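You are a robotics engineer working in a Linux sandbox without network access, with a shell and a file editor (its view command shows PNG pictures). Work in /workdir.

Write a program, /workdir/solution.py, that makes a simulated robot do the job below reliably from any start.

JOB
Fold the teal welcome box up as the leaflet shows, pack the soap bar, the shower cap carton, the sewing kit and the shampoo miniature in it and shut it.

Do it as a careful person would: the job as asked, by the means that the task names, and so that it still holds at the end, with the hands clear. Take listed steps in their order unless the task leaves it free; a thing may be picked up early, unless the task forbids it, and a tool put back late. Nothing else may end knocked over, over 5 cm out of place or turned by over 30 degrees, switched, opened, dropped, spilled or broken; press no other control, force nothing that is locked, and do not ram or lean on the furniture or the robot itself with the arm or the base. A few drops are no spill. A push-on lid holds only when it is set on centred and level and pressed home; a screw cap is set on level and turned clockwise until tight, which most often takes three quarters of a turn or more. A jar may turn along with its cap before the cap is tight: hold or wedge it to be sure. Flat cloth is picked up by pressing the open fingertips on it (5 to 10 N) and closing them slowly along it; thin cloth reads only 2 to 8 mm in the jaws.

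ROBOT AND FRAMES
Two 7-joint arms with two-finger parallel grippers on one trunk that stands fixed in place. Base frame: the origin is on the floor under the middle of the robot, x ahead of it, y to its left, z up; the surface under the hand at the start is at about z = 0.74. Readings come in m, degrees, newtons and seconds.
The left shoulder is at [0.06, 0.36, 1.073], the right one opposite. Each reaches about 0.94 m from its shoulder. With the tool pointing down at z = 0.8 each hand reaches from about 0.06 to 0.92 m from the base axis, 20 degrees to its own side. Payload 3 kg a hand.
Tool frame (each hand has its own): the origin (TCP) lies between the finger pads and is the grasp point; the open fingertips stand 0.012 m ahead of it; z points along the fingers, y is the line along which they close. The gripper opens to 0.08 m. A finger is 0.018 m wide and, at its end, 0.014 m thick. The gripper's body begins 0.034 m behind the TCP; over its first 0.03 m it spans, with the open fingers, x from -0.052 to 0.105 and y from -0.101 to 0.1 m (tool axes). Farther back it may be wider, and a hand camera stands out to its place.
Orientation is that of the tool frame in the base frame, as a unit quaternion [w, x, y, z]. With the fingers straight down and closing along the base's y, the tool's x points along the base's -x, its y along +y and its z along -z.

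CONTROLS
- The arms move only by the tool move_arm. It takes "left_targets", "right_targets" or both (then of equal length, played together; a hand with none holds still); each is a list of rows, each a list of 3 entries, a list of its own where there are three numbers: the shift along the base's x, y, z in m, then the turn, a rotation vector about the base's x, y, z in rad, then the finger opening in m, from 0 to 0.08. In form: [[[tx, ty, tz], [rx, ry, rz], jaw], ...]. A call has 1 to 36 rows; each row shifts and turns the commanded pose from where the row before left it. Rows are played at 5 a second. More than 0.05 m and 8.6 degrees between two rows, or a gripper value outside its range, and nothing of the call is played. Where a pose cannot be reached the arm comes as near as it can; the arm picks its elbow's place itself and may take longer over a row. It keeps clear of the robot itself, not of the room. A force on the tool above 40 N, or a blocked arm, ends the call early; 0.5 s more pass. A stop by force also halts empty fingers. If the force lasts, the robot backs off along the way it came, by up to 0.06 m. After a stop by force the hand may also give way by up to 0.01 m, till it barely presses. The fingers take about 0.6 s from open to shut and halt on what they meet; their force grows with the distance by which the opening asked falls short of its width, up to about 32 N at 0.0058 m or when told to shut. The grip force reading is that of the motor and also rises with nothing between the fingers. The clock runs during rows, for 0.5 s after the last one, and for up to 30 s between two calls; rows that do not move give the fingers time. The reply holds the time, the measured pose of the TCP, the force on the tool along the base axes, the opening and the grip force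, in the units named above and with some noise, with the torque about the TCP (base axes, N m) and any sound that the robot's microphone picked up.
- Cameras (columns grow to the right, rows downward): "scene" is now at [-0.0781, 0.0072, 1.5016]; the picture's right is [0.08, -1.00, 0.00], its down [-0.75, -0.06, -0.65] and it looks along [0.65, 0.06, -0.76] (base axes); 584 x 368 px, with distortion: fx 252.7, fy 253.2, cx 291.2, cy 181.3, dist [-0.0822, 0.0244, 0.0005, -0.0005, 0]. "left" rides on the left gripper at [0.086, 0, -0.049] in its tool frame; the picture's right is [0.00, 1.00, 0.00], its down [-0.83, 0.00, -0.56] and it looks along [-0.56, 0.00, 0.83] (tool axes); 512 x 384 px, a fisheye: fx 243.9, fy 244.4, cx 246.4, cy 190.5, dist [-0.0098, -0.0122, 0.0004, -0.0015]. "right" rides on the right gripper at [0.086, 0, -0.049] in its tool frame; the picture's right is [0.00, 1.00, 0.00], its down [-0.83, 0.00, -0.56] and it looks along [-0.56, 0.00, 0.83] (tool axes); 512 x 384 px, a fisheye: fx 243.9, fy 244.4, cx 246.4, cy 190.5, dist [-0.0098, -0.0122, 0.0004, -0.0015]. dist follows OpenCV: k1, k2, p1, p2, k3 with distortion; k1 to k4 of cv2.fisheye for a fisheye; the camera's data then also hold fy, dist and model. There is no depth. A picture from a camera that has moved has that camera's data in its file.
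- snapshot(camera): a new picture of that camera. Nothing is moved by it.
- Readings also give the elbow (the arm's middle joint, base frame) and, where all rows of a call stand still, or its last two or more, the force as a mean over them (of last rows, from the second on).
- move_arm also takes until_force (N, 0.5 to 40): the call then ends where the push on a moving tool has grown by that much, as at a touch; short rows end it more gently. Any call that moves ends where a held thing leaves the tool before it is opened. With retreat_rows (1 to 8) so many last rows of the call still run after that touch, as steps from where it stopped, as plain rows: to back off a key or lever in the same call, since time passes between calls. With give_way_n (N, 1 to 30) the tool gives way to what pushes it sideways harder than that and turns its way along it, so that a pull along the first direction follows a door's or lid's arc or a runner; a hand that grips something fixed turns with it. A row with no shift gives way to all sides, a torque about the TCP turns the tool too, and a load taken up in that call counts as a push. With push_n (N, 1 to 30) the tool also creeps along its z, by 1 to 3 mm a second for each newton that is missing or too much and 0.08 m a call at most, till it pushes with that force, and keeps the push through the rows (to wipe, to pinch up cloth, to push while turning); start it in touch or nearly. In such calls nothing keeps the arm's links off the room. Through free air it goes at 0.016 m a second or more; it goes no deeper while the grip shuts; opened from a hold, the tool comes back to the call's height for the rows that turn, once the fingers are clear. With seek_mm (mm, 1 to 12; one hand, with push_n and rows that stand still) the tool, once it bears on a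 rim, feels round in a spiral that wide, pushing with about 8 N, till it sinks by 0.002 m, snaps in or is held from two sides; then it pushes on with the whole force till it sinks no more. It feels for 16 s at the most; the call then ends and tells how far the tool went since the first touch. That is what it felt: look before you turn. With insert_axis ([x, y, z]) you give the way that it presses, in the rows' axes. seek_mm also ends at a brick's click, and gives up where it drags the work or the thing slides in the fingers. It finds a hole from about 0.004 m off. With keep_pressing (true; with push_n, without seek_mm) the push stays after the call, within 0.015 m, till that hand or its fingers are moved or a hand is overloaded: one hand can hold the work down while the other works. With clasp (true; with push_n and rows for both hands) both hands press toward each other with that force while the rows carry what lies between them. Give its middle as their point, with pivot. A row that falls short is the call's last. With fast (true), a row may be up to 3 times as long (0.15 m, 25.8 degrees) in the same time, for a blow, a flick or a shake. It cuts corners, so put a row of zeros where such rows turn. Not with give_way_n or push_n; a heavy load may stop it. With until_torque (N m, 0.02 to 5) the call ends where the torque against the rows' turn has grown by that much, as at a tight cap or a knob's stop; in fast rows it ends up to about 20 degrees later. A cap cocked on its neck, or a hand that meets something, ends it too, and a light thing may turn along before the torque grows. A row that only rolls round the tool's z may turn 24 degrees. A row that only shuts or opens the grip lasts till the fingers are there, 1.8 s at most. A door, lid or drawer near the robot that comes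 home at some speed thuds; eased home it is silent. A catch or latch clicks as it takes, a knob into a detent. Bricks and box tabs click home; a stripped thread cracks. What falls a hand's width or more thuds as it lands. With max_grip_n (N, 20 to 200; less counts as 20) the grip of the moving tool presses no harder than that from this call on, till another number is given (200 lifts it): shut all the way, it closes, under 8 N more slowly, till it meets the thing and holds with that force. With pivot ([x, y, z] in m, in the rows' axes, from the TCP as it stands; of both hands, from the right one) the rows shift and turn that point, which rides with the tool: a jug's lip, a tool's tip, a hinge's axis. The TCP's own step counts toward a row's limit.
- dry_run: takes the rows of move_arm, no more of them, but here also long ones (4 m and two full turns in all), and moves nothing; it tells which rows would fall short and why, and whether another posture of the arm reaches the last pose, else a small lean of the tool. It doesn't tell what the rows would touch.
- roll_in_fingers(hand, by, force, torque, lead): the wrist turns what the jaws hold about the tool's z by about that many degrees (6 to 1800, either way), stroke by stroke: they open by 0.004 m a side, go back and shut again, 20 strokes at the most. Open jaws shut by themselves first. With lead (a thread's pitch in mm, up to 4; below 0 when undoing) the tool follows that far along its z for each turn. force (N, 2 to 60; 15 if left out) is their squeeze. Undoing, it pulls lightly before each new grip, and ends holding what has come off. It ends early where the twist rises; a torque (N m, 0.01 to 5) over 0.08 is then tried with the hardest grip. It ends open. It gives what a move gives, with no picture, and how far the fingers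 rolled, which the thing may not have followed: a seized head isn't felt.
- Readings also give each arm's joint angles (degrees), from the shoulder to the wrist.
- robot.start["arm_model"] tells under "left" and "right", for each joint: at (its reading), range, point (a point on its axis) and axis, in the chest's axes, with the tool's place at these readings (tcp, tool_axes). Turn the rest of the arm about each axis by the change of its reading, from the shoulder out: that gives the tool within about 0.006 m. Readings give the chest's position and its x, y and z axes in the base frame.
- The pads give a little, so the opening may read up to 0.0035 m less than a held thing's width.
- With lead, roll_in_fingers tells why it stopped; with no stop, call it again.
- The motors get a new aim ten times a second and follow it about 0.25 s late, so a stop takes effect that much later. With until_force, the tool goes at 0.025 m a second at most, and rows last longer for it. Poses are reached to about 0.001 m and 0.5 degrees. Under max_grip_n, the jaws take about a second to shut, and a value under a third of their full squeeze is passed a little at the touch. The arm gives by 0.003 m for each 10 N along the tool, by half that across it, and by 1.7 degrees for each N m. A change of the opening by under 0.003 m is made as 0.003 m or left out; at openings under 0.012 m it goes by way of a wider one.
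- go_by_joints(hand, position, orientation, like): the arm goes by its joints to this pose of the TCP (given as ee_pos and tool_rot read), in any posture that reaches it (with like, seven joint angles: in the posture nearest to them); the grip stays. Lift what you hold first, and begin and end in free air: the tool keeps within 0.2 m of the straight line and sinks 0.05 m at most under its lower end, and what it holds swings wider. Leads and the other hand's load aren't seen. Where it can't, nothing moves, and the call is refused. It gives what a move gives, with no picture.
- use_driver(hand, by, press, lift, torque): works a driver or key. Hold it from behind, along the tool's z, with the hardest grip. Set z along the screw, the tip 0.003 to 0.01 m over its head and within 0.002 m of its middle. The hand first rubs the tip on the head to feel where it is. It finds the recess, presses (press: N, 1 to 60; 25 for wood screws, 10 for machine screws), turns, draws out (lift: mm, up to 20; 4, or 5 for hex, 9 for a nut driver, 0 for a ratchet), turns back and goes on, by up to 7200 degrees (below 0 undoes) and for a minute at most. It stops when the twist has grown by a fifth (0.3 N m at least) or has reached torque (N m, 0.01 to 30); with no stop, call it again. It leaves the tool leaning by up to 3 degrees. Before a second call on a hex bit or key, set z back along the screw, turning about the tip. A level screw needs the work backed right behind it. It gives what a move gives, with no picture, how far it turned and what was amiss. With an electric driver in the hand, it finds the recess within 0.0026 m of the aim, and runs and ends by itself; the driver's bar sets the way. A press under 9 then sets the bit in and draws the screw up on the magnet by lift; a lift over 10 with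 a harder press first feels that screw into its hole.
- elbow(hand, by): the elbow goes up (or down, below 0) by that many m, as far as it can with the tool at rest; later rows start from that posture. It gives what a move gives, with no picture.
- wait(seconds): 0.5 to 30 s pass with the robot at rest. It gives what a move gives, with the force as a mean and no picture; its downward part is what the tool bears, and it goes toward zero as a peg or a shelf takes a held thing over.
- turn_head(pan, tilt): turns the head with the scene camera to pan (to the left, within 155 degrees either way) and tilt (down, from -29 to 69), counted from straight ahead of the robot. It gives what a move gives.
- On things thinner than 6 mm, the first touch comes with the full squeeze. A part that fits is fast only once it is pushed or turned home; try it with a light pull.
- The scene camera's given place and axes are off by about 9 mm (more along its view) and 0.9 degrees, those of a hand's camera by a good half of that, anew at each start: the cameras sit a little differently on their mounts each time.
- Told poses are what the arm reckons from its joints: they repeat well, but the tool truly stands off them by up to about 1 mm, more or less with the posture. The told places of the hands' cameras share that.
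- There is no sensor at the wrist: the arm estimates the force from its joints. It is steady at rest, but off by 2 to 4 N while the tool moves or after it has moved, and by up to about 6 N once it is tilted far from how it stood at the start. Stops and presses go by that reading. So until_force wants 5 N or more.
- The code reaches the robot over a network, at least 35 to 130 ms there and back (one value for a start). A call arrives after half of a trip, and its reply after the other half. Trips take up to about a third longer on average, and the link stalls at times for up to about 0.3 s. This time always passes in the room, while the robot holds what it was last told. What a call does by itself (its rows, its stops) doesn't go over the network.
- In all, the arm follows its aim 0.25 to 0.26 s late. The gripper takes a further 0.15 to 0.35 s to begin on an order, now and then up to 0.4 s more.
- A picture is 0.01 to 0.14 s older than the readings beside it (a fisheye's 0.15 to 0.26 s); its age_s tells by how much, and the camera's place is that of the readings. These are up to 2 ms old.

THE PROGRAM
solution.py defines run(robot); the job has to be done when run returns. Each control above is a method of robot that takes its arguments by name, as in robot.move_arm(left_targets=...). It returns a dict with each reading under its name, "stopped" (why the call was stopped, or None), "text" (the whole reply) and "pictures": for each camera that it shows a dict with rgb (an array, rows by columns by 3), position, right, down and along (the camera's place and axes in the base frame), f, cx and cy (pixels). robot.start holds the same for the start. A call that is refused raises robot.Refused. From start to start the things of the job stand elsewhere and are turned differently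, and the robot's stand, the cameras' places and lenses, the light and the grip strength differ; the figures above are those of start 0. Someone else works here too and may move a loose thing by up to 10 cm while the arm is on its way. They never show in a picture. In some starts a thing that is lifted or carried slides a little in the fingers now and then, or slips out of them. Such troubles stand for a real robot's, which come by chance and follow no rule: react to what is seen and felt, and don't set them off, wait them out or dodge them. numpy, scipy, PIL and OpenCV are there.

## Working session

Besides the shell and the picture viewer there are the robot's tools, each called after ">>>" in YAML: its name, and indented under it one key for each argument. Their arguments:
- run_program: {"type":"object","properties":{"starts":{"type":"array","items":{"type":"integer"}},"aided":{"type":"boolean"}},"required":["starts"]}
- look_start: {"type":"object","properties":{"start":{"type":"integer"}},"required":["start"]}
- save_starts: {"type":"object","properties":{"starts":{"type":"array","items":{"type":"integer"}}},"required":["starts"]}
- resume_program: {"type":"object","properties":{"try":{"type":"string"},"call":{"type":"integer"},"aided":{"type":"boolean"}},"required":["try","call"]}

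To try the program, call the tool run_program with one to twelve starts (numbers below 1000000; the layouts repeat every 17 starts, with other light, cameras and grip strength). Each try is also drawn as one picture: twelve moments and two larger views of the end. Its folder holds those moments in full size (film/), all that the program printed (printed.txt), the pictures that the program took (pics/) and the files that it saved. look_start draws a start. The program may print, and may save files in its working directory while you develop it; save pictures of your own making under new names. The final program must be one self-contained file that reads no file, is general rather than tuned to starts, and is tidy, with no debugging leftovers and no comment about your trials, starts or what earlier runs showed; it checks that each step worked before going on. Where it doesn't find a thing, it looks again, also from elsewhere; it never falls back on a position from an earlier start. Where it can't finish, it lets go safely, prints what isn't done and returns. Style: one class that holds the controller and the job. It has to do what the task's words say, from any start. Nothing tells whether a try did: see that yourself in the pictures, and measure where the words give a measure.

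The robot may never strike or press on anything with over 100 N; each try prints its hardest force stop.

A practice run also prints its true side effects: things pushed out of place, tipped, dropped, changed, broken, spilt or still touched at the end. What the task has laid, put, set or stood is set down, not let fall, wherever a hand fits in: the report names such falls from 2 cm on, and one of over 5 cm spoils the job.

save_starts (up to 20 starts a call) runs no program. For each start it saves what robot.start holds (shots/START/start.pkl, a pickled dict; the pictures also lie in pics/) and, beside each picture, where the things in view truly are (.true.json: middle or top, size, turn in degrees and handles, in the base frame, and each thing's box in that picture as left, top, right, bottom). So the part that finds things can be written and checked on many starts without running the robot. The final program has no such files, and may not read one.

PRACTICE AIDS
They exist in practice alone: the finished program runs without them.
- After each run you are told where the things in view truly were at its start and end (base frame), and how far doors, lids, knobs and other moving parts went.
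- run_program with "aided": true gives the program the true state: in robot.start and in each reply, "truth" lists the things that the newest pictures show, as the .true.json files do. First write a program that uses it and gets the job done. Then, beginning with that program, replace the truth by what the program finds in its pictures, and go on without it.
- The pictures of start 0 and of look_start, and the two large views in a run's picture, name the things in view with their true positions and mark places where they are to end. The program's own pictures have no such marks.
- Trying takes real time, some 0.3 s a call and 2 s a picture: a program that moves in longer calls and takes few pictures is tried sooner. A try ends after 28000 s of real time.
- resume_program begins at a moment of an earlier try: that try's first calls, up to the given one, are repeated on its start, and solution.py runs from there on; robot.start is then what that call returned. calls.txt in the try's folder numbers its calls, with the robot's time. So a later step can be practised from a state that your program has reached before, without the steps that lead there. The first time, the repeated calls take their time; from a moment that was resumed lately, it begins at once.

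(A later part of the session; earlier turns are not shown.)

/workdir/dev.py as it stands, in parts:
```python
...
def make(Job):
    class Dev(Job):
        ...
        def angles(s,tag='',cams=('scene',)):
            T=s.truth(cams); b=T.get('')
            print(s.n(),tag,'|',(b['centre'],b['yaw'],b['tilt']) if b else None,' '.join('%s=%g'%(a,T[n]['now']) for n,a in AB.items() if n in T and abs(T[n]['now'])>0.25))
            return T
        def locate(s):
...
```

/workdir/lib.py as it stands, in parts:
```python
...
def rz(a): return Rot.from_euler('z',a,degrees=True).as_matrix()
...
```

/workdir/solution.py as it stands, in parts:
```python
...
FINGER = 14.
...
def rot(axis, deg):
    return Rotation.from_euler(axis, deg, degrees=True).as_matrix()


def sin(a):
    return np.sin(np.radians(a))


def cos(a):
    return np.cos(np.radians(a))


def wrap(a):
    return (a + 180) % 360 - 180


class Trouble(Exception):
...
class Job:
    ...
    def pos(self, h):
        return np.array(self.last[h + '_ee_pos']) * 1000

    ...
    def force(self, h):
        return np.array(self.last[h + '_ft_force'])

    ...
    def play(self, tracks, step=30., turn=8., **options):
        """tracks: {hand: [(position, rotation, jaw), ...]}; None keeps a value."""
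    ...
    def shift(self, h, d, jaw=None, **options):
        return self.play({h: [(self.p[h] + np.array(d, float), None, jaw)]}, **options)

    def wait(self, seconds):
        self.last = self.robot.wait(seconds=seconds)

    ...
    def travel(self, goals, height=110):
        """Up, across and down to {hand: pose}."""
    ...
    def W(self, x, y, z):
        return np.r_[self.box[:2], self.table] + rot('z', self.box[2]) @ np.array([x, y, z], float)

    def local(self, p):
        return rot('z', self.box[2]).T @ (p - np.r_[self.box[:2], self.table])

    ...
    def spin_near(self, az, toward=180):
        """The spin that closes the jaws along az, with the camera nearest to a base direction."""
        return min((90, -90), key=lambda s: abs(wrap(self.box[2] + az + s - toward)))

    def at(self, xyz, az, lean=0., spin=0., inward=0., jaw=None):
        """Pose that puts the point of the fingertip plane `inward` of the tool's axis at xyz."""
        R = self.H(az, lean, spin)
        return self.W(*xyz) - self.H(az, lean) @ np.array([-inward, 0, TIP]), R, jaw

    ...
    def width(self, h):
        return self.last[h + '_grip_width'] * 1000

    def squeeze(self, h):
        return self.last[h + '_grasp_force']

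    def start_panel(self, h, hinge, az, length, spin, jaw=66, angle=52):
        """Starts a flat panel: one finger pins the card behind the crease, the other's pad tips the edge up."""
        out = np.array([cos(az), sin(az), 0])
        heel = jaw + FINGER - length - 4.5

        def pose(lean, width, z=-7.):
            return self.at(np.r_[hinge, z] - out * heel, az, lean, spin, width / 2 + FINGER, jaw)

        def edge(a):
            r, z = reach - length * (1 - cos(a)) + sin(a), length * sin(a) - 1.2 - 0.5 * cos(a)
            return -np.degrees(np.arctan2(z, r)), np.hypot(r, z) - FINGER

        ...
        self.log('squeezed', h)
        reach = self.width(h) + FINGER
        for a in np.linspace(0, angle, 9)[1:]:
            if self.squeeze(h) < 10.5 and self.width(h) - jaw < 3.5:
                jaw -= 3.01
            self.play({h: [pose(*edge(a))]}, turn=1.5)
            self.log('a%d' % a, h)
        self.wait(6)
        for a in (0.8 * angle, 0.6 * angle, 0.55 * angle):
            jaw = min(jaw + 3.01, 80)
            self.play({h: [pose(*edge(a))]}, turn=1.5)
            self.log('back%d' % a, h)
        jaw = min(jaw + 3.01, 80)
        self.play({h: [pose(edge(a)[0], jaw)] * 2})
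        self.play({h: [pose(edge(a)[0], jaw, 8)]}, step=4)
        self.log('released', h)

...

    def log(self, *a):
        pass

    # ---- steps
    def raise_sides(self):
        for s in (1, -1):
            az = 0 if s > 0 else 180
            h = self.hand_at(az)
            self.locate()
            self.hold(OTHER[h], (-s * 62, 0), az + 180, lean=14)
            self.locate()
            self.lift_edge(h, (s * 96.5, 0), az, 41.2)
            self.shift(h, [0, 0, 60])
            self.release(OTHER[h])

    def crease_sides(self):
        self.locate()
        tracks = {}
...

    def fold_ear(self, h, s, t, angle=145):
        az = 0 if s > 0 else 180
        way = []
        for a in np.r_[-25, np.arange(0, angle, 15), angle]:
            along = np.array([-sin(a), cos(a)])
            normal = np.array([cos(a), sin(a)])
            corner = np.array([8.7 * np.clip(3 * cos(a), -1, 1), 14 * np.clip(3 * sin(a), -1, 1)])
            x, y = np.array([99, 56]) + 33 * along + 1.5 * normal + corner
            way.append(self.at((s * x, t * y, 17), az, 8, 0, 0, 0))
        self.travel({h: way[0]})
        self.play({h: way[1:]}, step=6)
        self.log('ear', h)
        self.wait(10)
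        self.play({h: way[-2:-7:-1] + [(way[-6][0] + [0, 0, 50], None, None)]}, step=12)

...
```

```bash
cd /workdir && cat log.txt
```

```text
#1 locate | ([0.532, -0.109, 0.741], -110.0, 0) 
#4 pressed R [108.2   0.2   1.4] F[ 3.9 -4.8 24.7] w65.8 g0 | ([0.532, -0.109, 0.741], -110.0, 0) 
#7 squeezed R [106.3   0.7   1.6] F[ 8.1 -3.2 25.5] w62.1 g10 | ([0.533, -0.11, 0.741], -110.0, 0) 
#9 a6 R [106.2   0.8   3.1] F[ 8.1 -3.2 22.6] w61.8 g19 | ([0.533, -0.11, 0.741], -110.0, 0) RS=4.3
#11 a13 R [105.7   0.8   5.2] F[ 5.2 -0.5 18.9] w61.5 g17 | ([0.533, -0.109, 0.741], -110.0, 0) RS=10.2
#13 a19 R [105.2   0.8   7.5] F[ 4.8 -3.3 19.2] w60.9 g16 | ([0.533, -0.109, 0.741], -110.0, 0) RS=15.8
#15 a26 R [104.5   1.   10. ] F[ 6.4 -1.6 18.5] w60.3 g12 | ([0.533, -0.109, 0.741], -110.0, 0) RS=22
#17 a32 R [103.2   0.9  12.6] F[ 7.3 -2.3 19.9] w59.4 g9 | ([0.533, -0.109, 0.741], -110.0, 0) RS=28.7
#19 a39 R [101.5   1.2  15.3] F[ 6.5  1.5 20.5] w57.7 g12 | ([0.533, -0.109, 0.741], -110.0, 0) RS=36
#21 a45 R [100.3   1.3  17.2] F[ 6.8  0.1 23. ] w56.3 g8 | ([0.533, -0.109, 0.741], -110.0, 0) RS=42.2
#23 a52 R [98.4  1.2 19.7] F[ 7.9 -0.8 24.9] w53.9 g10 | ([0.533, -0.109, 0.741], -110.0, 0) RS=49.5
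#26 back41 R [99.2  1.  14.9] F[ 0.8  1.8 19.3] w53.4 g0 | ([0.533, -0.108, 0.741], -110.0, 0) RS=25.4
#28 back31 R [101.4   1.2  11.6] F[-0.4  0.7 17.3] w56.0 g0 | ([0.533, -0.108, 0.741], -110.0, 0) RS=23.7
#30 back28 R [102.7   1.1  10.7] F[ 2.  -0.9 19.5] w58.9 g0 | ([0.534, -0.108, 0.741], -110.0, 0) RS=20.6
#33 released R [106.   -0.2  19. ] F[-0.7  1.2  0.1] w62.9 g0 | ([0.532, -0.108, 0.742], -110.0, 0) RS=20.6
#34 locate | ([0.532, -0.108, 0.742], -110.0, 0) RS=20.6
#36 astride R [119.   -0.8   8.7] F[-1.8  1.1  2. ] w46.1 g0 | ([0.532, -0.108, 0.742], -110.0, 0) RS=20.6
#38 clamped R [96.  -0.3 30.1] F[0.9 0.4 3.2] w5.5 g23 | ([0.539, -0.091, 0.741], -110.0, 0) LS=0.7 RS=61.6
#39 locate | ([0.539, -0.091, 0.741], -110.0, 0) LS=0.7 RS=61.6
#41 lean100 R [91.3  0.7 33.7] F[ 4.5  1.6 14. ] w4.9 g20 | ([0.545, -0.078, 0.741], -110.0, 0) LS=0.7 RS=76.8
#43 lean110 R [84.7  0.8 34.8] F[ 1.8  0.  18.3] w4.6 g19 | ([0.545, -0.078, 0.741], -110.0, 0) LS=0.7 RS=88
#45 lean118 R [79.4  0.8 34.6] F[-1.2 -0.1 21.6] w4.6 g18 | ([0.545, -0.078, 0.741], -110.0, 0) LS=0.7 RS=97.1
#47 lean123 R [75.1  0.8 33.7] F[-4.2  0.4 20.9] w4.3 g17 | ([0.545, -0.078, 0.741], -110.0, 0) LS=0.7 RS=104.4
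#49 lean126 R [73.2  0.7 33.2] F[-6.   2.1 22.2] w4.3 g18 | ([0.545, -0.078, 0.741], -110.0, 0) LS=0.7 RS=108
#52 back R [101.4   0.1  33.3] F[ 2.5 -2.4 13.3] w2.6 g17 | ([0.538, -0.091, 0.741], -110.0, 0) LS=0.6 RS=81.5
#54 open R [101.2  -0.1  33.3] F[-0.3  1.2  1.2] w30.4 g0 | ([0.538, -0.09, 0.742], -110.0, 0) LS=0.6 RS=73.5
end #54 63.7
```

```bash
cd /workdir && cat > lay.py <<'E'
import json,glob,numpy as np,cv2
from lib import rz
half=[(0,-146),(36,-146),(36,-149.2),(71,-149.2),(71,-146),(90,-146),(93,-107),(96.5,-100),(100.3,-100),(100.3,-109.5),(125.5,-109.5),(135.5,-89.5),(135.5,-56),(137.7,-56),(137.7,56),(135.5,56),(135.5,103.3),(100.3,103.3),(93,106.5),(100,108.5),(111.5,119),(124.7,141.5),(124.7,188),(93.5,201),(87,209),(75,240),(0,240)]
OUT=np.array(half+[(-x,y) for x,y in half[::-1]])
def things(i):
    T={}
    for f in sorted(glob.glob(f'shots/{i}/pics/*.true.json')):
        for t in json.load(open(f))['things']: T[t['name']]=t
    return T
if __name__=='__main__':
  tiles=[]
  for i in range(17):
    T=things(i); im=np.full((260,420,3),255,np.uint8)
    def poly(P,c): cv2.polylines(im,[np.int32(np.c_[(560-P[:,1])/3,(1000-P[:,0])/3])],True,c,1)
    b=T['teal welcome box']; poly(OUT@rz(b['yaw'])[:2,:2].T+np.array(b['centre'][:2])*1000,(128,128,0))
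    for n,t in T.items():
        if 'size' in t and 'centre' in t:
            s=np.array(t['size'][:2])*500; poly(np.array([(1,1),(1,-1),(-1,-1),(-1,1)])*s@rz(t['yaw'])[:2,:2].T+np.array(t['centre'][:2])*1000,(0,0,200))
    poly(OUT@rz(170)[:2,:2].T+np.array([520,-200]),(190,190,190))
    cv2.putText(im,str(i),(5,20),0,0.6,(0,0,0),1); cv2.rectangle(im,(0,0),(419,259),(0,0,0))
    print(i,[ (n,t['centre'][:2],t['yaw']) for n,t in T.items() if n in('amenity tray',) or 'leaf' in n], [n for n in T if 'teal' not in n and n not in('amenity tray','soap bar','sewing kit','shampoo miniature','shower cap carton') and 'leaf' not in n])
    tiles.append(im)
  tiles+=[tiles[0]*0+255]*3
  cv2.imwrite('/tmp/lay.png',np.vstack([np.hstack(tiles[r*4:r*4+4]) for r in range(5)]))
E
python3 lay.py
```

```text
0 [('amenity tray', [0.554, 0.287], 38.0)] []
1 [] []
2 [('amenity tray', [0.654, 0.276], -132.0)] []
3 [('amenity tray', [0.504, 0.232], 28.0), ('box leaflet', [0.847, -0.099], -100.0)] []
4 [('box leaflet', [0.91, -0.265], -88.0), ('amenity tray', [0.604, 0.158], 159.0)] []
5 [('amenity tray', [0.589, 0.106], -53.0)] []
6 [] []
7 [('amenity tray', [0.566, 0.094], -58.0)] []
8 [] []
9 [] []
10 [] []
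11 [] []
12 [('amenity tray', [0.603, 0.165], -98.0)] []
13 [] []
14 [('amenity tray', [0.616, 0.096], -30.0)] []
15 [('amenity tray', [0.465, 0.24], -32.0)] []
16 [('amenity tray', [0.545, 0.107], 97.0), ('box leaflet', [0.842, -0.21], -101.0)] []
```

View /tmp/lay.png

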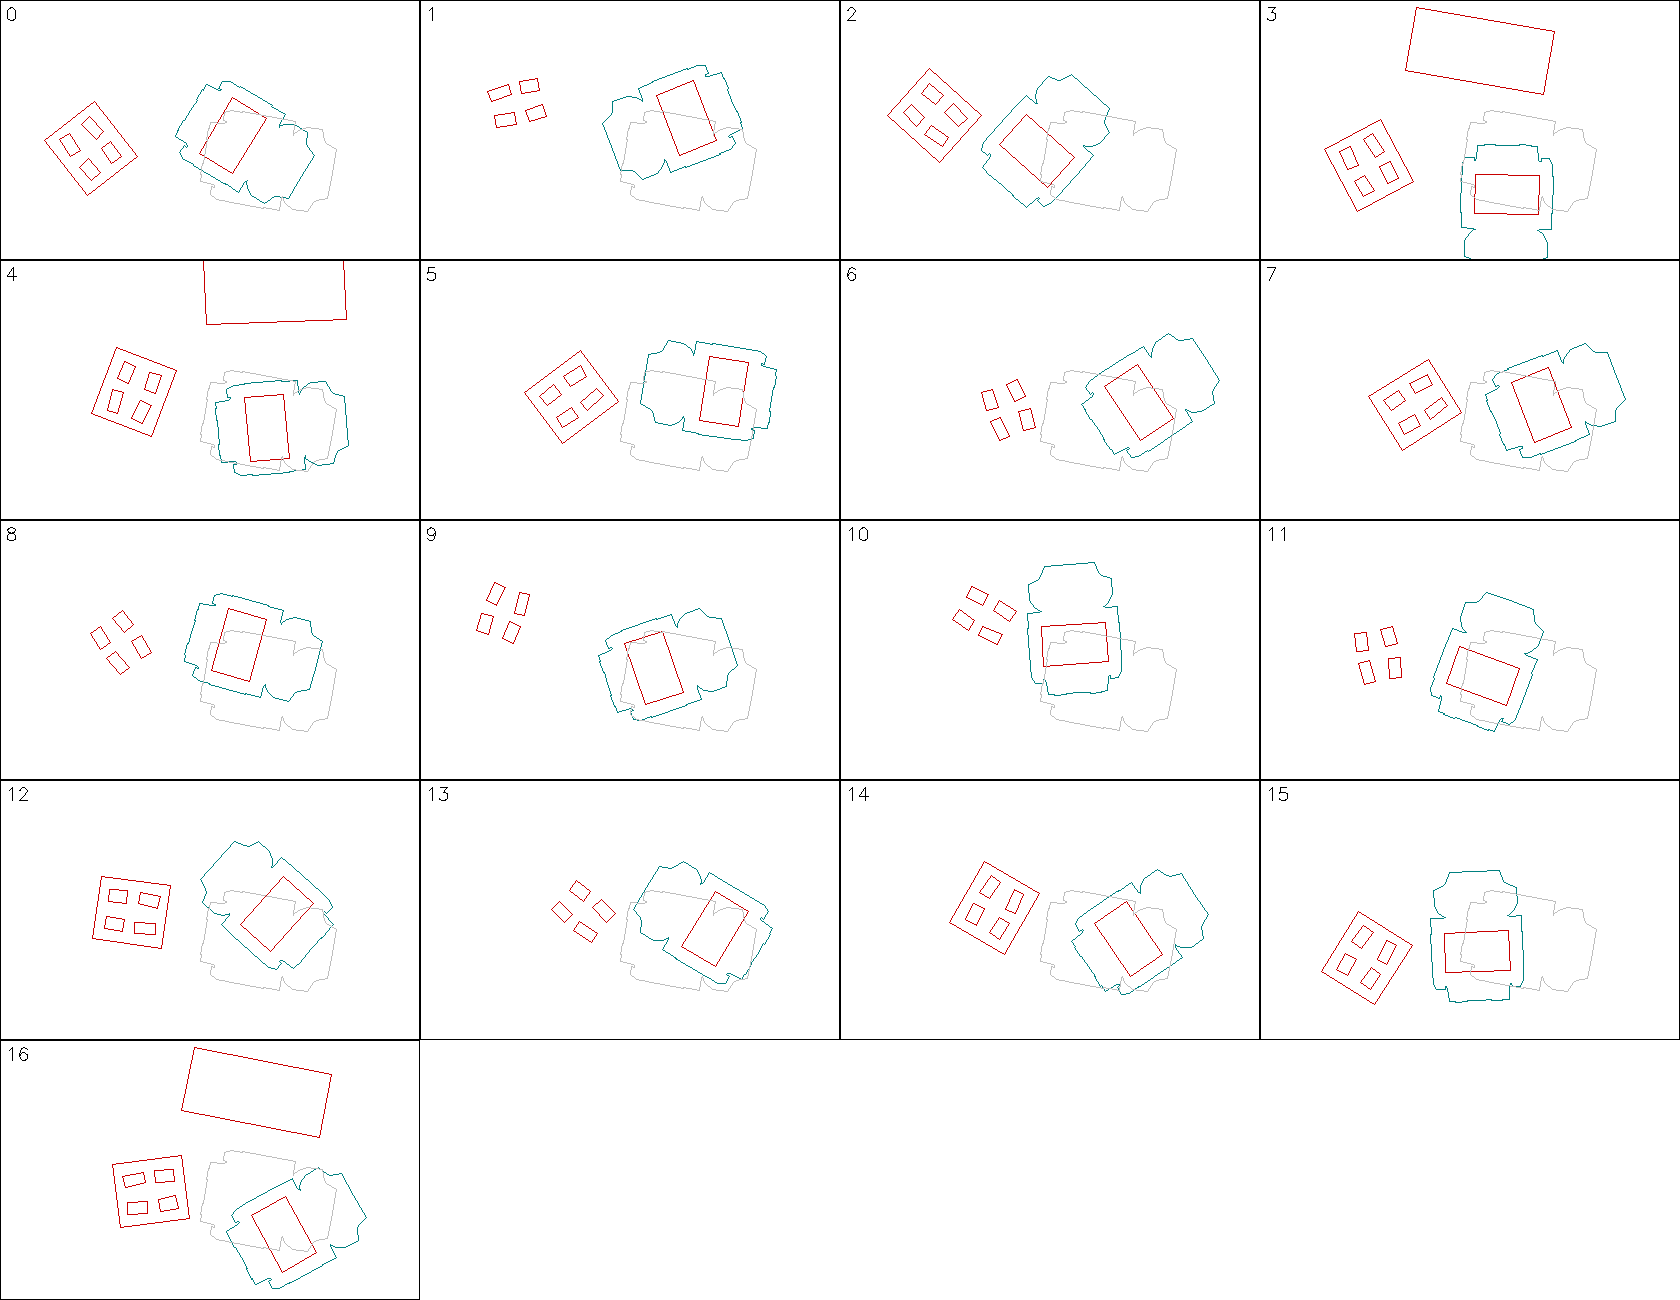

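```bash
cd /workdir
python3 - <<'E'
s=open('solution.py').read()
a=s.index("        for a in (0.8 * angle"); b=s.index('    def log(')
s=s[:a]+'''        lean, jaw = edge(angle)[0], self.width(h)
        track = []
        for _ in range(3):
            jaw = min(jaw + 3.01, 80)
            track.append(pose(lean, jaw))
        self.play({h: track + track[-1:] + [pose(lean, jaw, 8)]}, step=4)
        self.log('released', h)

    def clamp_panel(self, h, hinge, az, length, spin, rest=26):
        """Closes the jaws on a slanting panel while the hand rises, which stands the panel up between them."""
        out = np.array([cos(az), sin(az), 0])

        def pose(a, slack):
            z = 5 + (length - 24) * (sin(a) - sin(rest)) / (1 - sin(rest))
            outer, inner = length * cos(a) + 1.5 * sin(a), (z - 1.5) * cos(a) / sin(a) - 1.5 / sin(a)
            return self.at(np.r_[hinge, z] + out * (outer + inner) / 2, az, 0, spin, 0, max(0, outer - inner + slack))
        p, R, jaw = pose(rest, 18)
        self.play({h: [(self.p[h] + [0, 0, 15], None, None), (p + [0, 0, 25], R, jaw), (p, R, jaw)]}, step=8)
        self.log('astride', h)
        self.play({h: [pose(rest, s) for s in (14, 10, 6, 2, -2)] + [pose(a, -3) for a in np.linspace(rest, 90, 8)[1:]] + [pose(90, -3)] * 3}, max_grip_n=20)
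        self.log('clamped', h)

    def overbend(self, h, az, by=34):
        """Leans the clamped panel inward about its crease and holds it there until the crease has set."""
        p, R = self.p[h], self.R[h]
        pivot, axis = np.r_[p[:2], self.table + 1.5], rot('z', self.box[2] + az)[:, 1]

        def pose(a, jaw=None):
            turn = Rotation.from_rotvec(-np.radians(a) * axis).as_matrix()
            return pivot + turn @ (p - pivot), turn @ R, jaw
        self.play({h: [pose(a) for a in np.linspace(0, by, 10)[1:]]})
        self.log('leant', h)
        self.wait(10)
        self.log('leant', h)
        self.play({h: [pose(a) for a in np.linspace(by, -5, 8)[1:]] + [pose(-5, 12), pose(-5, 24), pose(-5, 24), pose(-5, 24)]})
        self.shift(h, [0, 0, 50], step=12)
        self.log('open', h)

    def carry(self, h, goal):
        start, turn = self.box, wrap(goal[2] - self.box[2])
        p, R = self.local(self.p[h]), self.R[h]
        track = []
        for t, z in [(t, 3) for t in np.linspace(0, 1, 10)] + [(1, 0)]:
            self.box = np.r_[start[:2] + t * (goal[:2] - start[:2]), start[2] + t * turn]
            track.append((self.W(*p) + [0, 0, z], rot('z', t * turn) @ R, None))
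        self.play({h: track}, step=15, turn=5)
        self.log('carried', h)

'''+s[b:]
a=s.index("    def raise_sides"); b=s.index('    def fold_ear(')
s=s[:a]+'''    def raise_sides(self):
        h = 'right'
        for s in (1, -1):
            az = 0 if s > 0 else 180
            self.locate()
            spin, hinge = self.spin_near(az, -90), np.array([s * 96.5, 0])
            self.start_panel(h, hinge, az, 41.2, spin)
            self.clamp_panel(h, hinge, az, 41.2, spin)
            if s > 0:
                self.carry(h, np.array([520., -190, 170]))
            self.overbend(h, az)

'''+s[b:]
open('solution.py','w').write(s)
E
cat > exp.py <<'E'
j.raise_sides()
j.locate()
E
```

```text
(no output)
```

>>> run_program:
  starts: [9]
  aided: true

```text
start 9: the program ran to its end; ended at 113 s after 79 calls; force stops 1, the hardest at 40 N; side effects: none; picture: runs/022_start9/film.png
truly, at the start (base frame, m): teal welcome box middle [0.556, -0.142, 0.741], turned -161.0 degrees; soap bar middle [0.689, 0.364, 0.752], turned -16.0 degrees; teal welcome box inside top [0.556, -0.143, 0.743], turned -161.0 degrees; shower cap carton middle [0.778, 0.333, 0.752], turned -25.0 degrees; sewing kit middle [0.662, 0.285, 0.752], turned -23.0 degrees; shampoo miniature middle [0.748, 0.254, 0.752], turned -14.0 degrees; teal welcome box back wall middle [0.582, -0.217, 0.741], turned to -0.0 degrees (shut 90.0, open 0.0); teal welcome box left side middle [0.666, -0.103, 0.741], turned to 0.0 degrees (shut 90.0, open 0.0); teal welcome box front wall middle [0.53, -0.066, 0.741], turned to -0.0 degrees (shut 90.0, open 0.0); teal welcome box left back ear middle [0.692, -0.178, 0.741], turned to 0.0 degrees (shut 90.0, open 0.0);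 teal welcome box lid middle [0.606, -0.287, 0.741], turned to -0.0 degrees (shut 90.0, open 0.0); teal welcome box right side middle [0.445, -0.18, 0.741], turned to 0.0 degrees (shut 90.0, open 0.0); teal welcome box right back ear middle [0.471, -0.255, 0.741], turned to 0.0 degrees (shut 90.0, open 0.0); teal welcome box wall top middle [0.522, -0.044, 0.741], turned to 0.0 degrees (shut 90.0, open 0.0); teal welcome box left lid wing middle [0.708, -0.255, 0.741], turned to 0.0 degrees (shut 90.0, open 0.0); teal welcome box left front ear middle [0.64, -0.026, 0.741], turned to -0.0 degrees (shut 90.0, open 0.0)
truly, at the end (base frame, m): teal welcome box middle [0.51, -0.189, 0.742], turned 171.0 degrees; soap bar middle [0.689, 0.364, 0.752], turned -16.0 degrees; teal welcome box inside top [0.51, -0.19, 0.743], turned 171.0 degrees; shower cap carton middle [0.778, 0.333, 0.752], turned -25.0 degrees; sewing kit middle [0.662, 0.285, 0.752], turned -23.0 degrees; shampoo miniature middle [0.748, 0.254, 0.752], turned -14.0 degrees; teal welcome box left side middle [0.625, -0.208, 0.745], turned to 10.5 degrees (shut 90.0, open 0.0); teal welcome box left back ear middle [0.612, -0.286, 0.745], turned to 0.0 degrees (shut 90.0, open 0.0); teal welcome box left front ear middle [0.638, -0.127, 0.745], turned to 0.0 degrees (shut 90.0, open 0.0); teal welcome box back wall middle [0.497, -0.267, 0.742], turned to -0.0 degrees (shut 90.0, open 0.0); teal welcome box front wall middle [0.523, -0.11, 0.742], turned to 0.0 degrees (shut 90.0, open 0.0); teal welcome box wall top middle [0.527, -0.086, 0.742], turned to -0.0 degrees (shut 90.0, open 0.0); teal welcome box left lid wing middle [0.59, -0.361, 0.742], turned to 0.0 degrees (shut 90.0, open 0.0);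 teal welcome box inner wall middle [0.531, -0.063, 0.742], turned to -0.0 degrees (shut 90.0, open 0.0); teal welcome box lid middle [0.485, -0.341, 0.742], turned to -0.0 degrees (shut 90.0, open 0.0); teal welcome box right side middle [0.409, -0.172, 0.761], turned to 73.2 degrees (shut 90.0, open 0.0)
truly, parts that move: teal welcome box back wall turns from 90 (shut) to 0 (open) degrees: -0 at the start, -0 to 0.1 on the way, -0 at the end; teal welcome box left side turns from 90 (shut) to 0 (open) degrees: 0 at the start, 0 to 30.1 on the way, 10.5 at the end; teal welcome box front wall turns from 90 (shut) to 0 (open) degrees: -0 at the start, -0 to 0.1 on the way, 0 at the end; teal welcome box left back ear turns from 90 (shut) to 0 (open) degrees: 0 at the start, 0 to 0 on the way, 0 at the end; teal welcome box lid turns from 90 (shut) to 0 (open) degrees: -0 at the start, -0 to -0 on the way, -0 at the end; teal welcome box right side turns from 90 (shut) to 0 (open) degrees: 0 at the start, 0 to 124.7 on the way, 73.2 at the end; teal welcome box right back ear turns from 90 (shut) to 0 (open) degrees: 0 at the start, 0 to 0 on the way, 0 at the end; teal welcome box wall top turns from 90 (shut) to 0 (open) degrees: 0 at the start, 0 to 0 on the way, -0 at the end
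```

```bash
cd /workdir && cat log.txt
```

```text
#1 locate | ([0.556, -0.142, 0.741], -161.0, 0) 
#4 pressed R [108.3   0.6   1.6] F[ 6.5  2.5 22.9] w65.1 g0 | ([0.556, -0.141, 0.741], -161.0, 0) 
   ! #5 stopped in row 2 (right hand): the force on the tool passed its limit at 40 N (the readings are from after the stop); the commanded pose is now the measured one
#8 squeezed R [105.3   0.5   1.8] F[ 7.   2.7 25.5] w60.8 g12 | ([0.557, -0.141, 0.741], -161.0, 0) 
#10 a6 R [105.1   0.4   3.1] F[ 8.7  2.5 22.7] w60.5 g11 | ([0.557, -0.141, 0.741], -161.0, 0) RS=4.2
#12 a13 R [104.7   0.1   5.5] F[ 7.1  1.1 21.9] w60.1 g10 | ([0.557, -0.141, 0.741], -161.0, 0) RS=10
#14 a19 R [104.1   0.3   7.6] F[ 7.5  1.2 21. ] w59.8 g10 | ([0.557, -0.141, 0.741], -161.0, 0) RS=15.4
#16 a26 R [103.3   0.3   9.9] F[ 8.5  0.5 20.2] w59.2 g16 | ([0.557, -0.141, 0.741], -161.0, 0) RS=21.8
#18 a32 R [101.7   0.3  12.8] F[ 6.8  1.2 19.8] w58.0 g13 | ([0.557, -0.141, 0.741], -161.0, 0) RS=29.4
#20 a39 R [100.4  -0.   15.4] F[ 5.8  3.9 21.3] w56.7 g9 | ([0.557, -0.14, 0.741], -161.0, 0) RS=35.7
#22 a45 R [98.7  0.2 17.9] F[ 6.8  2.3 24.8] w54.9 g12 | ([0.558, -0.14, 0.741], -161.0, 0) RS=43.1
#24 a52 R [97.   0.2 19.8] F[ 6.6  2.4 24.5] w53.3 g8 | ([0.558, -0.14, 0.741], -161.0, 0) RS=48.9
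#27 released R [102.1  -0.4  28.5] F[ 0.3  1.5 -0.7] w62.6 g0 | ([0.557, -0.14, 0.742], -161.0, 0) RS=25.1
#29 astride R [117.6  -0.2   4.7] F[-0.4  1.1 -1.2] w51.5 g0 | ([0.557, -0.14, 0.742], -161.0, 0) RS=25.1
#31 clamped R [95.6  0.1 25.2] F[0.  0.9 6.6] w8.1 g21 | ([0.57, -0.136, 0.741], -161.0, 0) RS=64.6
#33 carried R [94.6 -1.5 28.3] F[-3.4 -0.4 14.7] w2.8 g20 | ([0.524, -0.186, 0.741], 171.0, 0) RS=87.3
#35 leant R [81.7 -0.7 23.7] F[-1.9 -1.7 14.5] w2.5 g18 | ([0.52, -0.188, 0.741], 171.0, 0) RS=124.3
#37 leant R [81.8 -0.7 23.5] F[-1.2  0.2 12. ] w2.5 g18 | ([0.519, -0.188, 0.741], 170.0, 0) RS=124.7
#40 open R [98.5 -0.1 72.1] F[-1.4  1.2 -0.2] w23.6 g0 | ([0.521, -0.19, 0.742], 170.0, 0) RS=73.6
#41 locate | ([0.521, -0.19, 0.742], 170.0, 0) RS=73.6
#44 pressed R [-109.8   -0.1    2. ] F[ 6.6  4.5 22.4] w67.0 g1 | ([0.521, -0.19, 0.741], 170.0, 0) RS=73.5
#48 squeezed R [-109.1   -0.4    1.8] F[-1.   2.2 20.2] w60.8 g12 | ([0.524, -0.19, 0.741], 170.0, 0) RS=73.5
#50 a6 R [-108.9   -0.2    3.8] F[-0.5  1.8 16.7] w60.8 g12 | ([0.524, -0.19, 0.741], 170.0, 0) LS=5 RS=73.5
#52 a13 R [-108.7   -0.4    6.2] F[-4.1  1.2 16.4] w60.5 g10 | ([0.524, -0.19, 0.741], 170.0, 0) LS=11.2 RS=73.5
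#54 a19 R [-108.2   -0.4    8.4] F[-5.2  2.4 13.6] w59.8 g9 | ([0.524, -0.19, 0.741], 170.0, 0) LS=16.9 RS=73.5
#56 a26 R [-107.9   -0.3   11.2] F[-3.9  0.4 15.6] w58.0 g12 | ([0.524, -0.19, 0.741], 170.0, 0) LS=23.2 RS=73.5
#58 a32 R [-106.6   -0.5   13.7] F[-4.2  1.5 14.8] w56.7 g9 | ([0.524, -0.19, 0.741], 170.0, 0) LS=30.1 RS=73.5
#60 a39 R [-104.5   -0.1   15.1] F[-2.3 -0.3 11.8] w49.9 g0 | ([0.518, -0.189, 0.741], 170.0, 0) LS=10.4 RS=73.4
#62 a45 R [-103.3   -0.1   17.1] F[-3.8  0.8 13.3] w49.3 g0 | ([0.518, -0.189, 0.741], 170.0, 0) LS=10.4 RS=73.4
#64 a52 R [-100.6   -0.    18.3] F[-2.5  1.9 13.4] w44.0 g0 | ([0.518, -0.189, 0.741], 170.0, 0) LS=10.4 RS=73.4
#67 released R [-98.6   0.4  26.7] F[0.3 1.5 0.3] w52.4 g0 | ([0.513, -0.189, 0.742], 170.0, 0) LS=10.4 RS=73.3
#69 astride R [-117.     0.8    5.7] F[-1.   1.4 -1.2] w52.4 g0 | ([0.513, -0.189, 0.742], 170.0, 0) LS=10.4 RS=73.3
#71 clamped R [-96.9   0.4  22.9] F[-1.9  1.9 -0.4] w0.0 g12 | ([0.51, -0.189, 0.742], 171.0, 0) LS=10.5 RS=73.2
#73 leant R [-85.3   0.3  19.6] F[-0.5 -0.1 -1.5] w0.0 g12 | ([0.51, -0.189, 0.742], 171.0, 0) LS=10.5 RS=73.2
#75 leant R [-84.7   0.4  18.9] F[-0.1 -0.1 -1.3] w0.0 g11 | ([0.51, -0.189, 0.742], 171.0, 0) LS=10.5 RS=73.2
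#78 open R [-98.9   0.7  72.7] F[-0.5 -0.5 -1.3] w23.9 g0 | ([0.51, -0.189, 0.742], 171.0, 0) LS=10.5 RS=73.2
#79 locate | ([0.51, -0.189, 0.742], 171.0, 0) LS=10.5 RS=73.2
end #79 112.4
```

```bash
cd /workdir && python3 - <<'E'
s=open('solution.py').read()
a=s.index("    def start_panel"); b=s.index('    def overbend(')
s=s[:a]+'''    def touch(self, h, depth=8):
        """Goes down until the fingers touch, and tells how far below the present pose that was."""
        z = self.pos(h)[2]
        if self.shift(h, [0, 0, -depth], step=1, until_force=5):
            raise Trouble('felt nothing under the fingers')
        return z - self.pos(h)[2]

    def start_panel(self, h, hinge, az, length, spin, jaw=62, angle=52):
        """Starts a flat panel: one finger pins the card behind the crease, the other's pad tips the edge up."""
        out = np.array([cos(az), sin(az), 0])
        nudge = 3

        def brush(r, z):
            return self.at(np.r_[hinge, z + FINGER * sin(4)] + out * r, az, 4, spin, -jaw / 2, jaw)

        def pose(lean, width, z):
            return self.at(np.r_[hinge, z + level] - out * heel, az, lean, spin, width / 2 + FINGER, jaw)

        def edge(a):
            r, z = reach - length * (1 - cos(a)) + sin(a), length * sin(a) - 1.2 - 0.5 * cos(a)
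            return -np.degrees(np.arctan2(z, r)), np.hypot(r, z) - FINGER

        def bear(z):
            return z + float(np.clip(0.4 * (self.force(h)[2] - 27), -4, 4))

        self.travel({h: brush(length + 7, 4)})
        level = 4 - self.touch(h)
        self.log('level %.1f' % level, h)
        self.play({h: [brush(length + 7, level + 1), brush(length + 1, level + 0.6), brush(length - nudge, level + 0.6)]}, step=2)
        self.box[:2] = self.W(*(-nudge * out))[:2]
        self.log('brushed', h)
        heel, z = jaw + FINGER - length, -5
        self.play({h: [pose(2, jaw, 3), pose(0.6, jaw, z)]}, step=2)
        z = bear(z)
        self.log('pressed', h)
        for _ in range(3):
            jaw -= 3.01
            self.play({h: [pose(0.6, self.width(h) - 1, z)] * 2})
            z = bear(z)
            if self.squeeze(h) > 8:
                break
        self.log('squeezed', h)
        reach = self.width(h) + FINGER
        for a in np.linspace(0, angle, 9)[1:]:
            if self.squeeze(h) < 9.5 - a / 25:
                jaw -= 3.01
            self.play({h: [pose(*edge(a), z)]}, turn=1.5)
            z = bear(z)
            self.log('a%d z%.1f' % (a, z), h)
        self.wait(6)
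        lean, jaw = edge(angle)[0], self.width(h)
        track = []
        for _ in range(2):
            jaw = min(jaw + 3.01, 80)
            z += 2
            track += [pose(lean, jaw, z)] * 2
        self.play({h: track + [pose(lean, jaw, 8)]}, step=3)
        self.log('released', h)

    def clamp_panel(self, h, hinge, az, length, spin, rest=26):
        """Closes the jaws on a slanting panel while the hand rises, which stands the panel up between them."""
        out = np.array([cos(az), sin(az), 0])

        def pose(a, slack):
            z = 5 + length * (sin(a) - sin(rest))
            outer, inner = length * cos(a) + 1.5 * sin(a), (z - 1.5) * cos(a) / sin(a) - 1.5 / sin(a)
            return self.at(np.r_[hinge, z] + out * (outer + inner) / 2, az, 0, spin, 0, max(0, outer - inner + slack))
        p, R, jaw = pose(rest, 18)
        self.play({h: [(self.p[h] + [0, 0, 15], None, None), (p + [0, 0, 25], R, jaw), (p, R, jaw)]}, step=8)
        self.log('astride', h)
        self.play({h: [pose(rest, s) for s in (14, 10, 6, 2, -2)] + [pose(a, -3) for a in np.linspace(rest, 90, 10)[1:]] + [pose(90, -3)] * 4}, max_grip_n=20)
        self.log('clamped', h)
        self.shift(h, [0, 0, max(0, 0.4 * self.force(h)[2])])
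        self.log('settled', h)

'''+s[b:]
open('solution.py','w').write(s)
d=open('dev.py').read()
d=d.replace("""print(s.n(),tag,'|',(b['centre'],b['yaw'],b['tilt']) if b else None,""","""print(s.n(),tag,'|','%d,%d,%d,%d,%d'%(*np.round(np.array(b['centre'])*1000),b['yaw'],b['tilt']) if b else None,""")
open('dev.py','w').write(d)
E
```

```text
(no output)
```

>>> run_program:
  starts: [9]
  aided: true

```text
start 9: the program ran to its end; ended at 124 s after 89 calls; force stops 5, the hardest at 52 N; side effects: none; picture: runs/023_start9/film.png
truly, at the start (base frame, m): teal welcome box middle [0.556, -0.142, 0.741], turned -161.0 degrees; soap bar middle [0.689, 0.364, 0.752], turned -16.0 degrees; teal welcome box inside top [0.556, -0.143, 0.743], turned -161.0 degrees; shower cap carton middle [0.778, 0.333, 0.752], turned -25.0 degrees; sewing kit middle [0.662, 0.285, 0.752], turned -23.0 degrees; shampoo miniature middle [0.748, 0.254, 0.752], turned -14.0 degrees; teal welcome box back wall middle [0.582, -0.217, 0.741], turned to -0.0 degrees (shut 90.0, open 0.0); teal welcome box left side middle [0.666, -0.103, 0.741], turned to 0.0 degrees (shut 90.0, open 0.0); teal welcome box front wall middle [0.53, -0.066, 0.741], turned to -0.0 degrees (shut 90.0, open 0.0); teal welcome box left back ear middle [0.692, -0.178, 0.741], turned to 0.0 degrees (shut 90.0, open 0.0); teal welcome box lid middle [0.606, -0.287, 0.741], turned to -0.0 degrees (shut 90.0, open 0.0); teal welcome box right side middle [0.445, -0.18, 0.741], turned to 0.0 degrees (shut 90.0, open 0.0); teal welcome box right back ear middle [0.471, -0.255, 0.741], turned to 0.0 degrees (shut 90.0, open 0.0); teal welcome box wall top middle [0.522, -0.044, 0.741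], turned to 0.0 degrees (shut 90.0, open 0.0); teal welcome box left lid wing middle [0.708, -0.255, 0.741], turned to 0.0 degrees (shut 90.0, open 0.0); teal welcome box left front ear middle [0.64, -0.026, 0.741], turned to -0.0 degrees (shut 90.0, open 0.0)
truly, at the end (base frame, m): teal welcome box middle [0.56, -0.141, 0.742], turned -161.0 degrees; soap bar middle [0.689, 0.364, 0.752], turned -16.0 degrees; teal welcome box inside top [0.561, -0.142, 0.743], turned -161.0 degrees; shower cap carton middle [0.778, 0.333, 0.752], turned -25.0 degrees; sewing kit middle [0.662, 0.285, 0.752], turned -23.0 degrees; shampoo miniature middle [0.748, 0.254, 0.752], turned -14.0 degrees; teal welcome box left side middle [0.671, -0.103, 0.742], turned to 0.1 degrees (shut 90.0, open 0.0); teal welcome box left back ear middle [0.696, -0.178, 0.742], turned to 0.1 degrees (shut 90.0, open 0.0); teal welcome box left front ear middle [0.645, -0.026, 0.742], turned to 0.1 degrees (shut 90.0, open 0.0); teal welcome box front wall middle [0.535, -0.065, 0.742], turned to 0.0 degrees (shut 90.0, open 0.0); teal welcome box back wall middle [0.586, -0.216, 0.742], turned to -0.0 degrees (shut 90.0, open 0.0); teal welcome box wall top middle [0.527, -0.043, 0.742], turned to -0.0 degrees (shut 90.0, open 0.0); teal welcome box left lid wing middle [0.712, -0.255, 0.742], turned to 0.0 degrees (shut 90.0, open 0.0); teal welcome box inner wall middle [0.519, -0.02, 0.742], turned to -0.0 degrees (shut 90.0, open 0.0); teal welcome box lid middle [0.61, -0.287, 0.741], turned to 0.0 degrees (shut 90.0, open 0.0); teal welcome box right side middle [0.45, -0.178, 0.743], turned to 4.4 degrees (shut 90.0, open 0.0)
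truly, parts that move: teal welcome box back wall turns from 90 (shut) to 0 (open) degrees: -0 at the start, -0 to -0 on the way, -0 at the end; teal welcome box left side turns from 90 (shut) to 0 (open) degrees: 0 at the start, 0 to 0.1 on the way, 0.1 at the end; teal welcome box front wall turns from 90 (shut) to 0 (open) degrees: -0 at the start, -0 to -0 on the way, 0 at the end; teal welcome box left back ear turns from 90 (shut) to 0 (open) degrees: 0 at the start, 0 to 0.1 on the way, 0.1 at the end; teal welcome box lid turns from 90 (shut) to 0 (open) degrees: -0 at the start, -0 to -0 on the way, 0 at the end; teal welcome box right side turns from 90 (shut) to 0 (open) degrees: 0 at the start, 0 to 21.1 on the way, 4.4 at the end; teal welcome box right back ear turns from 90 (shut) to 0 (open) degrees: 0 at the start, 0 to 0 on the way, 0 at the end; teal welcome box wall top turns from 90 (shut) to 0 (open) degrees: 0 at the start, 0 to 0 on the way, -0 at the end
```

```bash
cd /workdir && cat log.txt
```

```text
#1 locate | 556,-142,741,-161,0 
#4 level -0.8 R [114.6   0.    2.4] F[-0.8  0.7  0.1] w62.0 g0 | 556,-142,741,-161,0 
#6 brushed R [107.   -0.2   3. ] F[ 0.5  0.6 -1. ] w62.0 g0 | 558,-141,742,-161,0 
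#8 pressed R [106.1  -0.3   1.8] F[ 7.2  1.6 20.5] w61.4 g0 | 559,-141,741,-161,0 
#10 squeezed R [105.8  -0.4   1.8] F[ 9.2  2.  25.4] w61.4 g8 | 559,-141,741,-161,0 
#12 a6 z-8.8 R [105.2  -0.5   3.1] F[ 9.4  1.9 25.6] w61.1 g16 | 559,-140,741,-161,0 RS=3.9
#14 a13 z-9.3 R [105.   -0.6   5.3] F[ 8.9 -1.3 25.8] w60.8 g15 | 560,-140,741,-161,0 RS=9.4
#16 a19 z-9.1 R [104.4  -0.6   7.4] F[11.7  1.2 27.4] w60.5 g14 | 560,-140,741,-161,0 RS=14.7
#18 a26 z-10.7 R [103.1  -0.5   9.7] F[ 8.9  2.6 23.1] w59.8 g12 | 560,-140,741,-161,0 RS=21.1
   ! #19 stopped in row 3 (right hand): the force on the tool passed its limit at 40 N (the readings are from after the stop); the commanded pose is now the measured one
#20 a32 z-14.7 R [102.2  -0.5  11.6] F[0.4 1.4 0.9] w58.6 g0 | 562,-139,741,-161,0 RS=4.7
   ! #21 stopped in row 6 (right hand): the force on the tool passed its limit at 43 N (the readings are from after the stop); the commanded pose is now the measured one
#22 a39 z-18.7 R [96.3  0.1 14.2] F[-0.6  0.8  5.2] w52.7 g0 | 563,-139,741,-161,0 RS=4.7
   ! #23 stopped in row 5 (right hand): the force on the tool passed its limit at 52 N (the readings are from after the stop); the commanded pose is now the measured one
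#24 a45 z-22.7 R [91.3  0.4 15.4] F[1.4 1.2 7.7] w49.0 g0 | 564,-139,741,-161,0 RS=4.7
   ! #25 stopped in row 5 (right hand): the force on the tool passed its limit at 51 N (the readings are from after the stop); the commanded pose is now the measured one
#26 a52 z-26.7 R [87.4  1.1 16.5] F[0.1 1.  7.6] w45.6 g0 | 565,-139,741,-161,0 RS=4.7
   ! #28 stopped in row 6 (right hand): the force on the tool passed its limit at 40 N (the readings are from after the stop); the commanded pose is now the measured one
#29 released R [85.2  1.4 16.7] F[ 0.6 -0.3  9. ] w47.7 g0 | 566,-139,741,-161,0 RS=4.7
#31 astride R [118.   -0.1   3.9] F[-0.4 -0.3  2.3] w51.5 g0 | 565,-139,741,-161,0 RS=4.1
#33 clamped R [97.6 -0.2 26.1] F[-0.6  1.5 -1. ] w0.0 g14 | 565,-139,742,-161,0 RS=4.4
#35 settled R [97.6 -0.2 26.1] F[-0.5  1.7 -0.8] w0.0 g15 | 565,-139,742,-161,0 RS=4.4
#37 carried R [97.5 -0.4 25.9] F[ 0.1 -1.2  0.3] w0.0 g14 | 565,-139,742,-161,0 RS=4.4
#39 leant R [82.8  0.  22. ] F[-0.3 -0.4 -0.8] w0.0 g14 | 565,-139,742,-161,0 RS=4.4
#41 leant R [82.5  0.2 21.9] F[ 0.  -0.8 -0.3] w0.0 g14 | 565,-139,742,-161,0 RS=4.4
#44 open R [100.1  -0.1  75.8] F[-2.3 -0.4 -0.4] w23.9 g0 | 565,-139,742,-161,0 RS=4.4
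#45 locate | 565,-139,742,-161,0 RS=4.4
#48 level 3.2 R [-113.1   -0.6    4.4] F[ 1.8  0.3 -1. ] w62.0 g0 | 565,-139,742,-161,0 RS=4.4
#50 brushed R [-106.4   -0.3    6.8] F[-1.3  1.6  0.5] w62.0 g0 | 565,-139,742,-161,0 RS=4.4
#52 pressed R [-107.8    0.1    3.1] F[ 3.5  1.1 10.5] w61.4 g0 | 566,-139,742,-161,0 RS=4.4
#56 squeezed R [-108.8    0.2    3.1] F[ 2.4  1.1 25.5] w54.9 g6 | 565,-139,741,-161,0 RS=4.4
#58 a6 z-17.0 R [-106.2    0.     3.8] F[ 0.1 -0.3 23.4] w49.6 g0 | 565,-139,741,-161,0 RS=4.4
#60 a13 z-16.3 R [-105.1   -0.     5.5] F[ 4.7  1.7 28.6] w47.1 g2 | 565,-139,741,-161,0 RS=4.4
#62 a19 z-17.5 R [-103.2    0.     7.2] F[ 3.7  1.  24. ] w44.0 g0 | 565,-139,741,-161,0 RS=4.4
#64 a26 z-18.5 R [-101.7    0.2    8.9] F[ 8.   2.7 24.6] w41.2 g1 | 566,-139,741,-161,0 RS=4.4
#66 a32 z-19.2 R [-100.4   -0.    10.2] F[ 6.1  3.3 25.2] w37.8 g0 | 567,-138,741,-161,0 RS=4.4
#68 a39 z-19.7 R [-99.2   0.2  12.2] F[ 6.3  2.8 25.8] w34.4 g0 | 567,-138,741,-161,0 RS=4.4
#70 a45 z-20.7 R [-97.3  -0.1  13.7] F[ 5.2 -0.4 24.4] w30.4 g0 | 568,-138,741,-161,0 RS=4.4
#72 a52 z-21.4 R [-96.1  -0.1  15.2] F[ 1.9 -0.4 25.4] w29.5 g0 | 568,-138,741,-161,0 RS=4.4
#75 released R [-88.5   0.1  27. ] F[-0.5 -0.5 -1.2] w35.3 g0 | 560,-141,742,-161,0 RS=4.4
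#77 astride R [-117.5   -0.1    5.5] F[-0.4  0.4 -0.5] w52.1 g0 | 560,-141,742,-161,0 RS=4.4
#79 clamped R [-96.5  -0.3  28.2] F[-0.8  1.  -2. ] w0.0 g2 | 560,-141,742,-161,0 RS=4.4
#81 settled R [-96.5  -0.3  28.3] F[-1.   1.3 -1.8] w0.0 g2 | 560,-141,742,-161,0 RS=4.4
#83 leant R [-81.3   0.   23.9] F[-0.8 -0.2 -1.9] w0.0 g2 | 560,-141,742,-161,0 RS=4.4
#85 leant R [-81.4   0.3  23.8] F[-1.1  0.1 -2.3] w0.0 g2 | 560,-141,742,-161,0 RS=4.4
#88 open R [-98.1  -0.4  78.1] F[-0.6  0.6 -1. ] w23.9 g0 | 560,-141,742,-161,0 RS=4.4
#89 locate | 560,-141,742,-161,0 RS=4.4
end #89 123.6
```

```bash
cd /workdir && cat > exp.py <<'E'
j.locate()
h='right'; az=0
spin=j.spin_near(az,-90)
j.note=lambda:None
def test(tag,xy,z0,z,yaw=0,jaws=False,roll=0):
    def pose(lean,w,zz):
        p,R,jw=j.at((*xy,z0+zz),az+yaw,lean,spin,w/2+14,w); return p,R,jw
    j.travel({h:pose(-3,62,10)}); j.play({h:[pose(-3,62,z)]},step=2)
    F=[];st=[];w=62
    for rep in range(3):
      for k,lean in enumerate([-6,-9,-12,-15,-18,-21,-24,-21,-18,-15,-12,-9,-6,-3]):
        if jaws: w+=3.01*(-1 if k<7 else 1)
        ok=j.play({h:[pose(lean,w,z)]},turn=1.5)
        if not ok:
            st.append((lean,j.last['stopped'][11:17])); j.play({h:[pose(lean,w,5),pose(lean,w,z)]},step=2)
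        F.append(np.linalg.norm(j.force(h)))
    print(tag,'F %.0f..%.0f'%(min(F),max(F)),len(st),st)
    j.shift(h,[0,0,20],step=4); j.locate()
test('card -12',(20,0),3,-12)
test('card -8',(20,0),3,-8)
test('card -12 yaw7',(20,0),3,-12,7)
test('card -8 jaws',(20,0),3,-8,0,True)
test('card -5 jaws',(20,0),3,-5,0,True)
test('table -12',(-200,0),0,-14)
test('table -8 jaws',(-200,0),0,-10,0,True)
E
```

```text
(no output)
```

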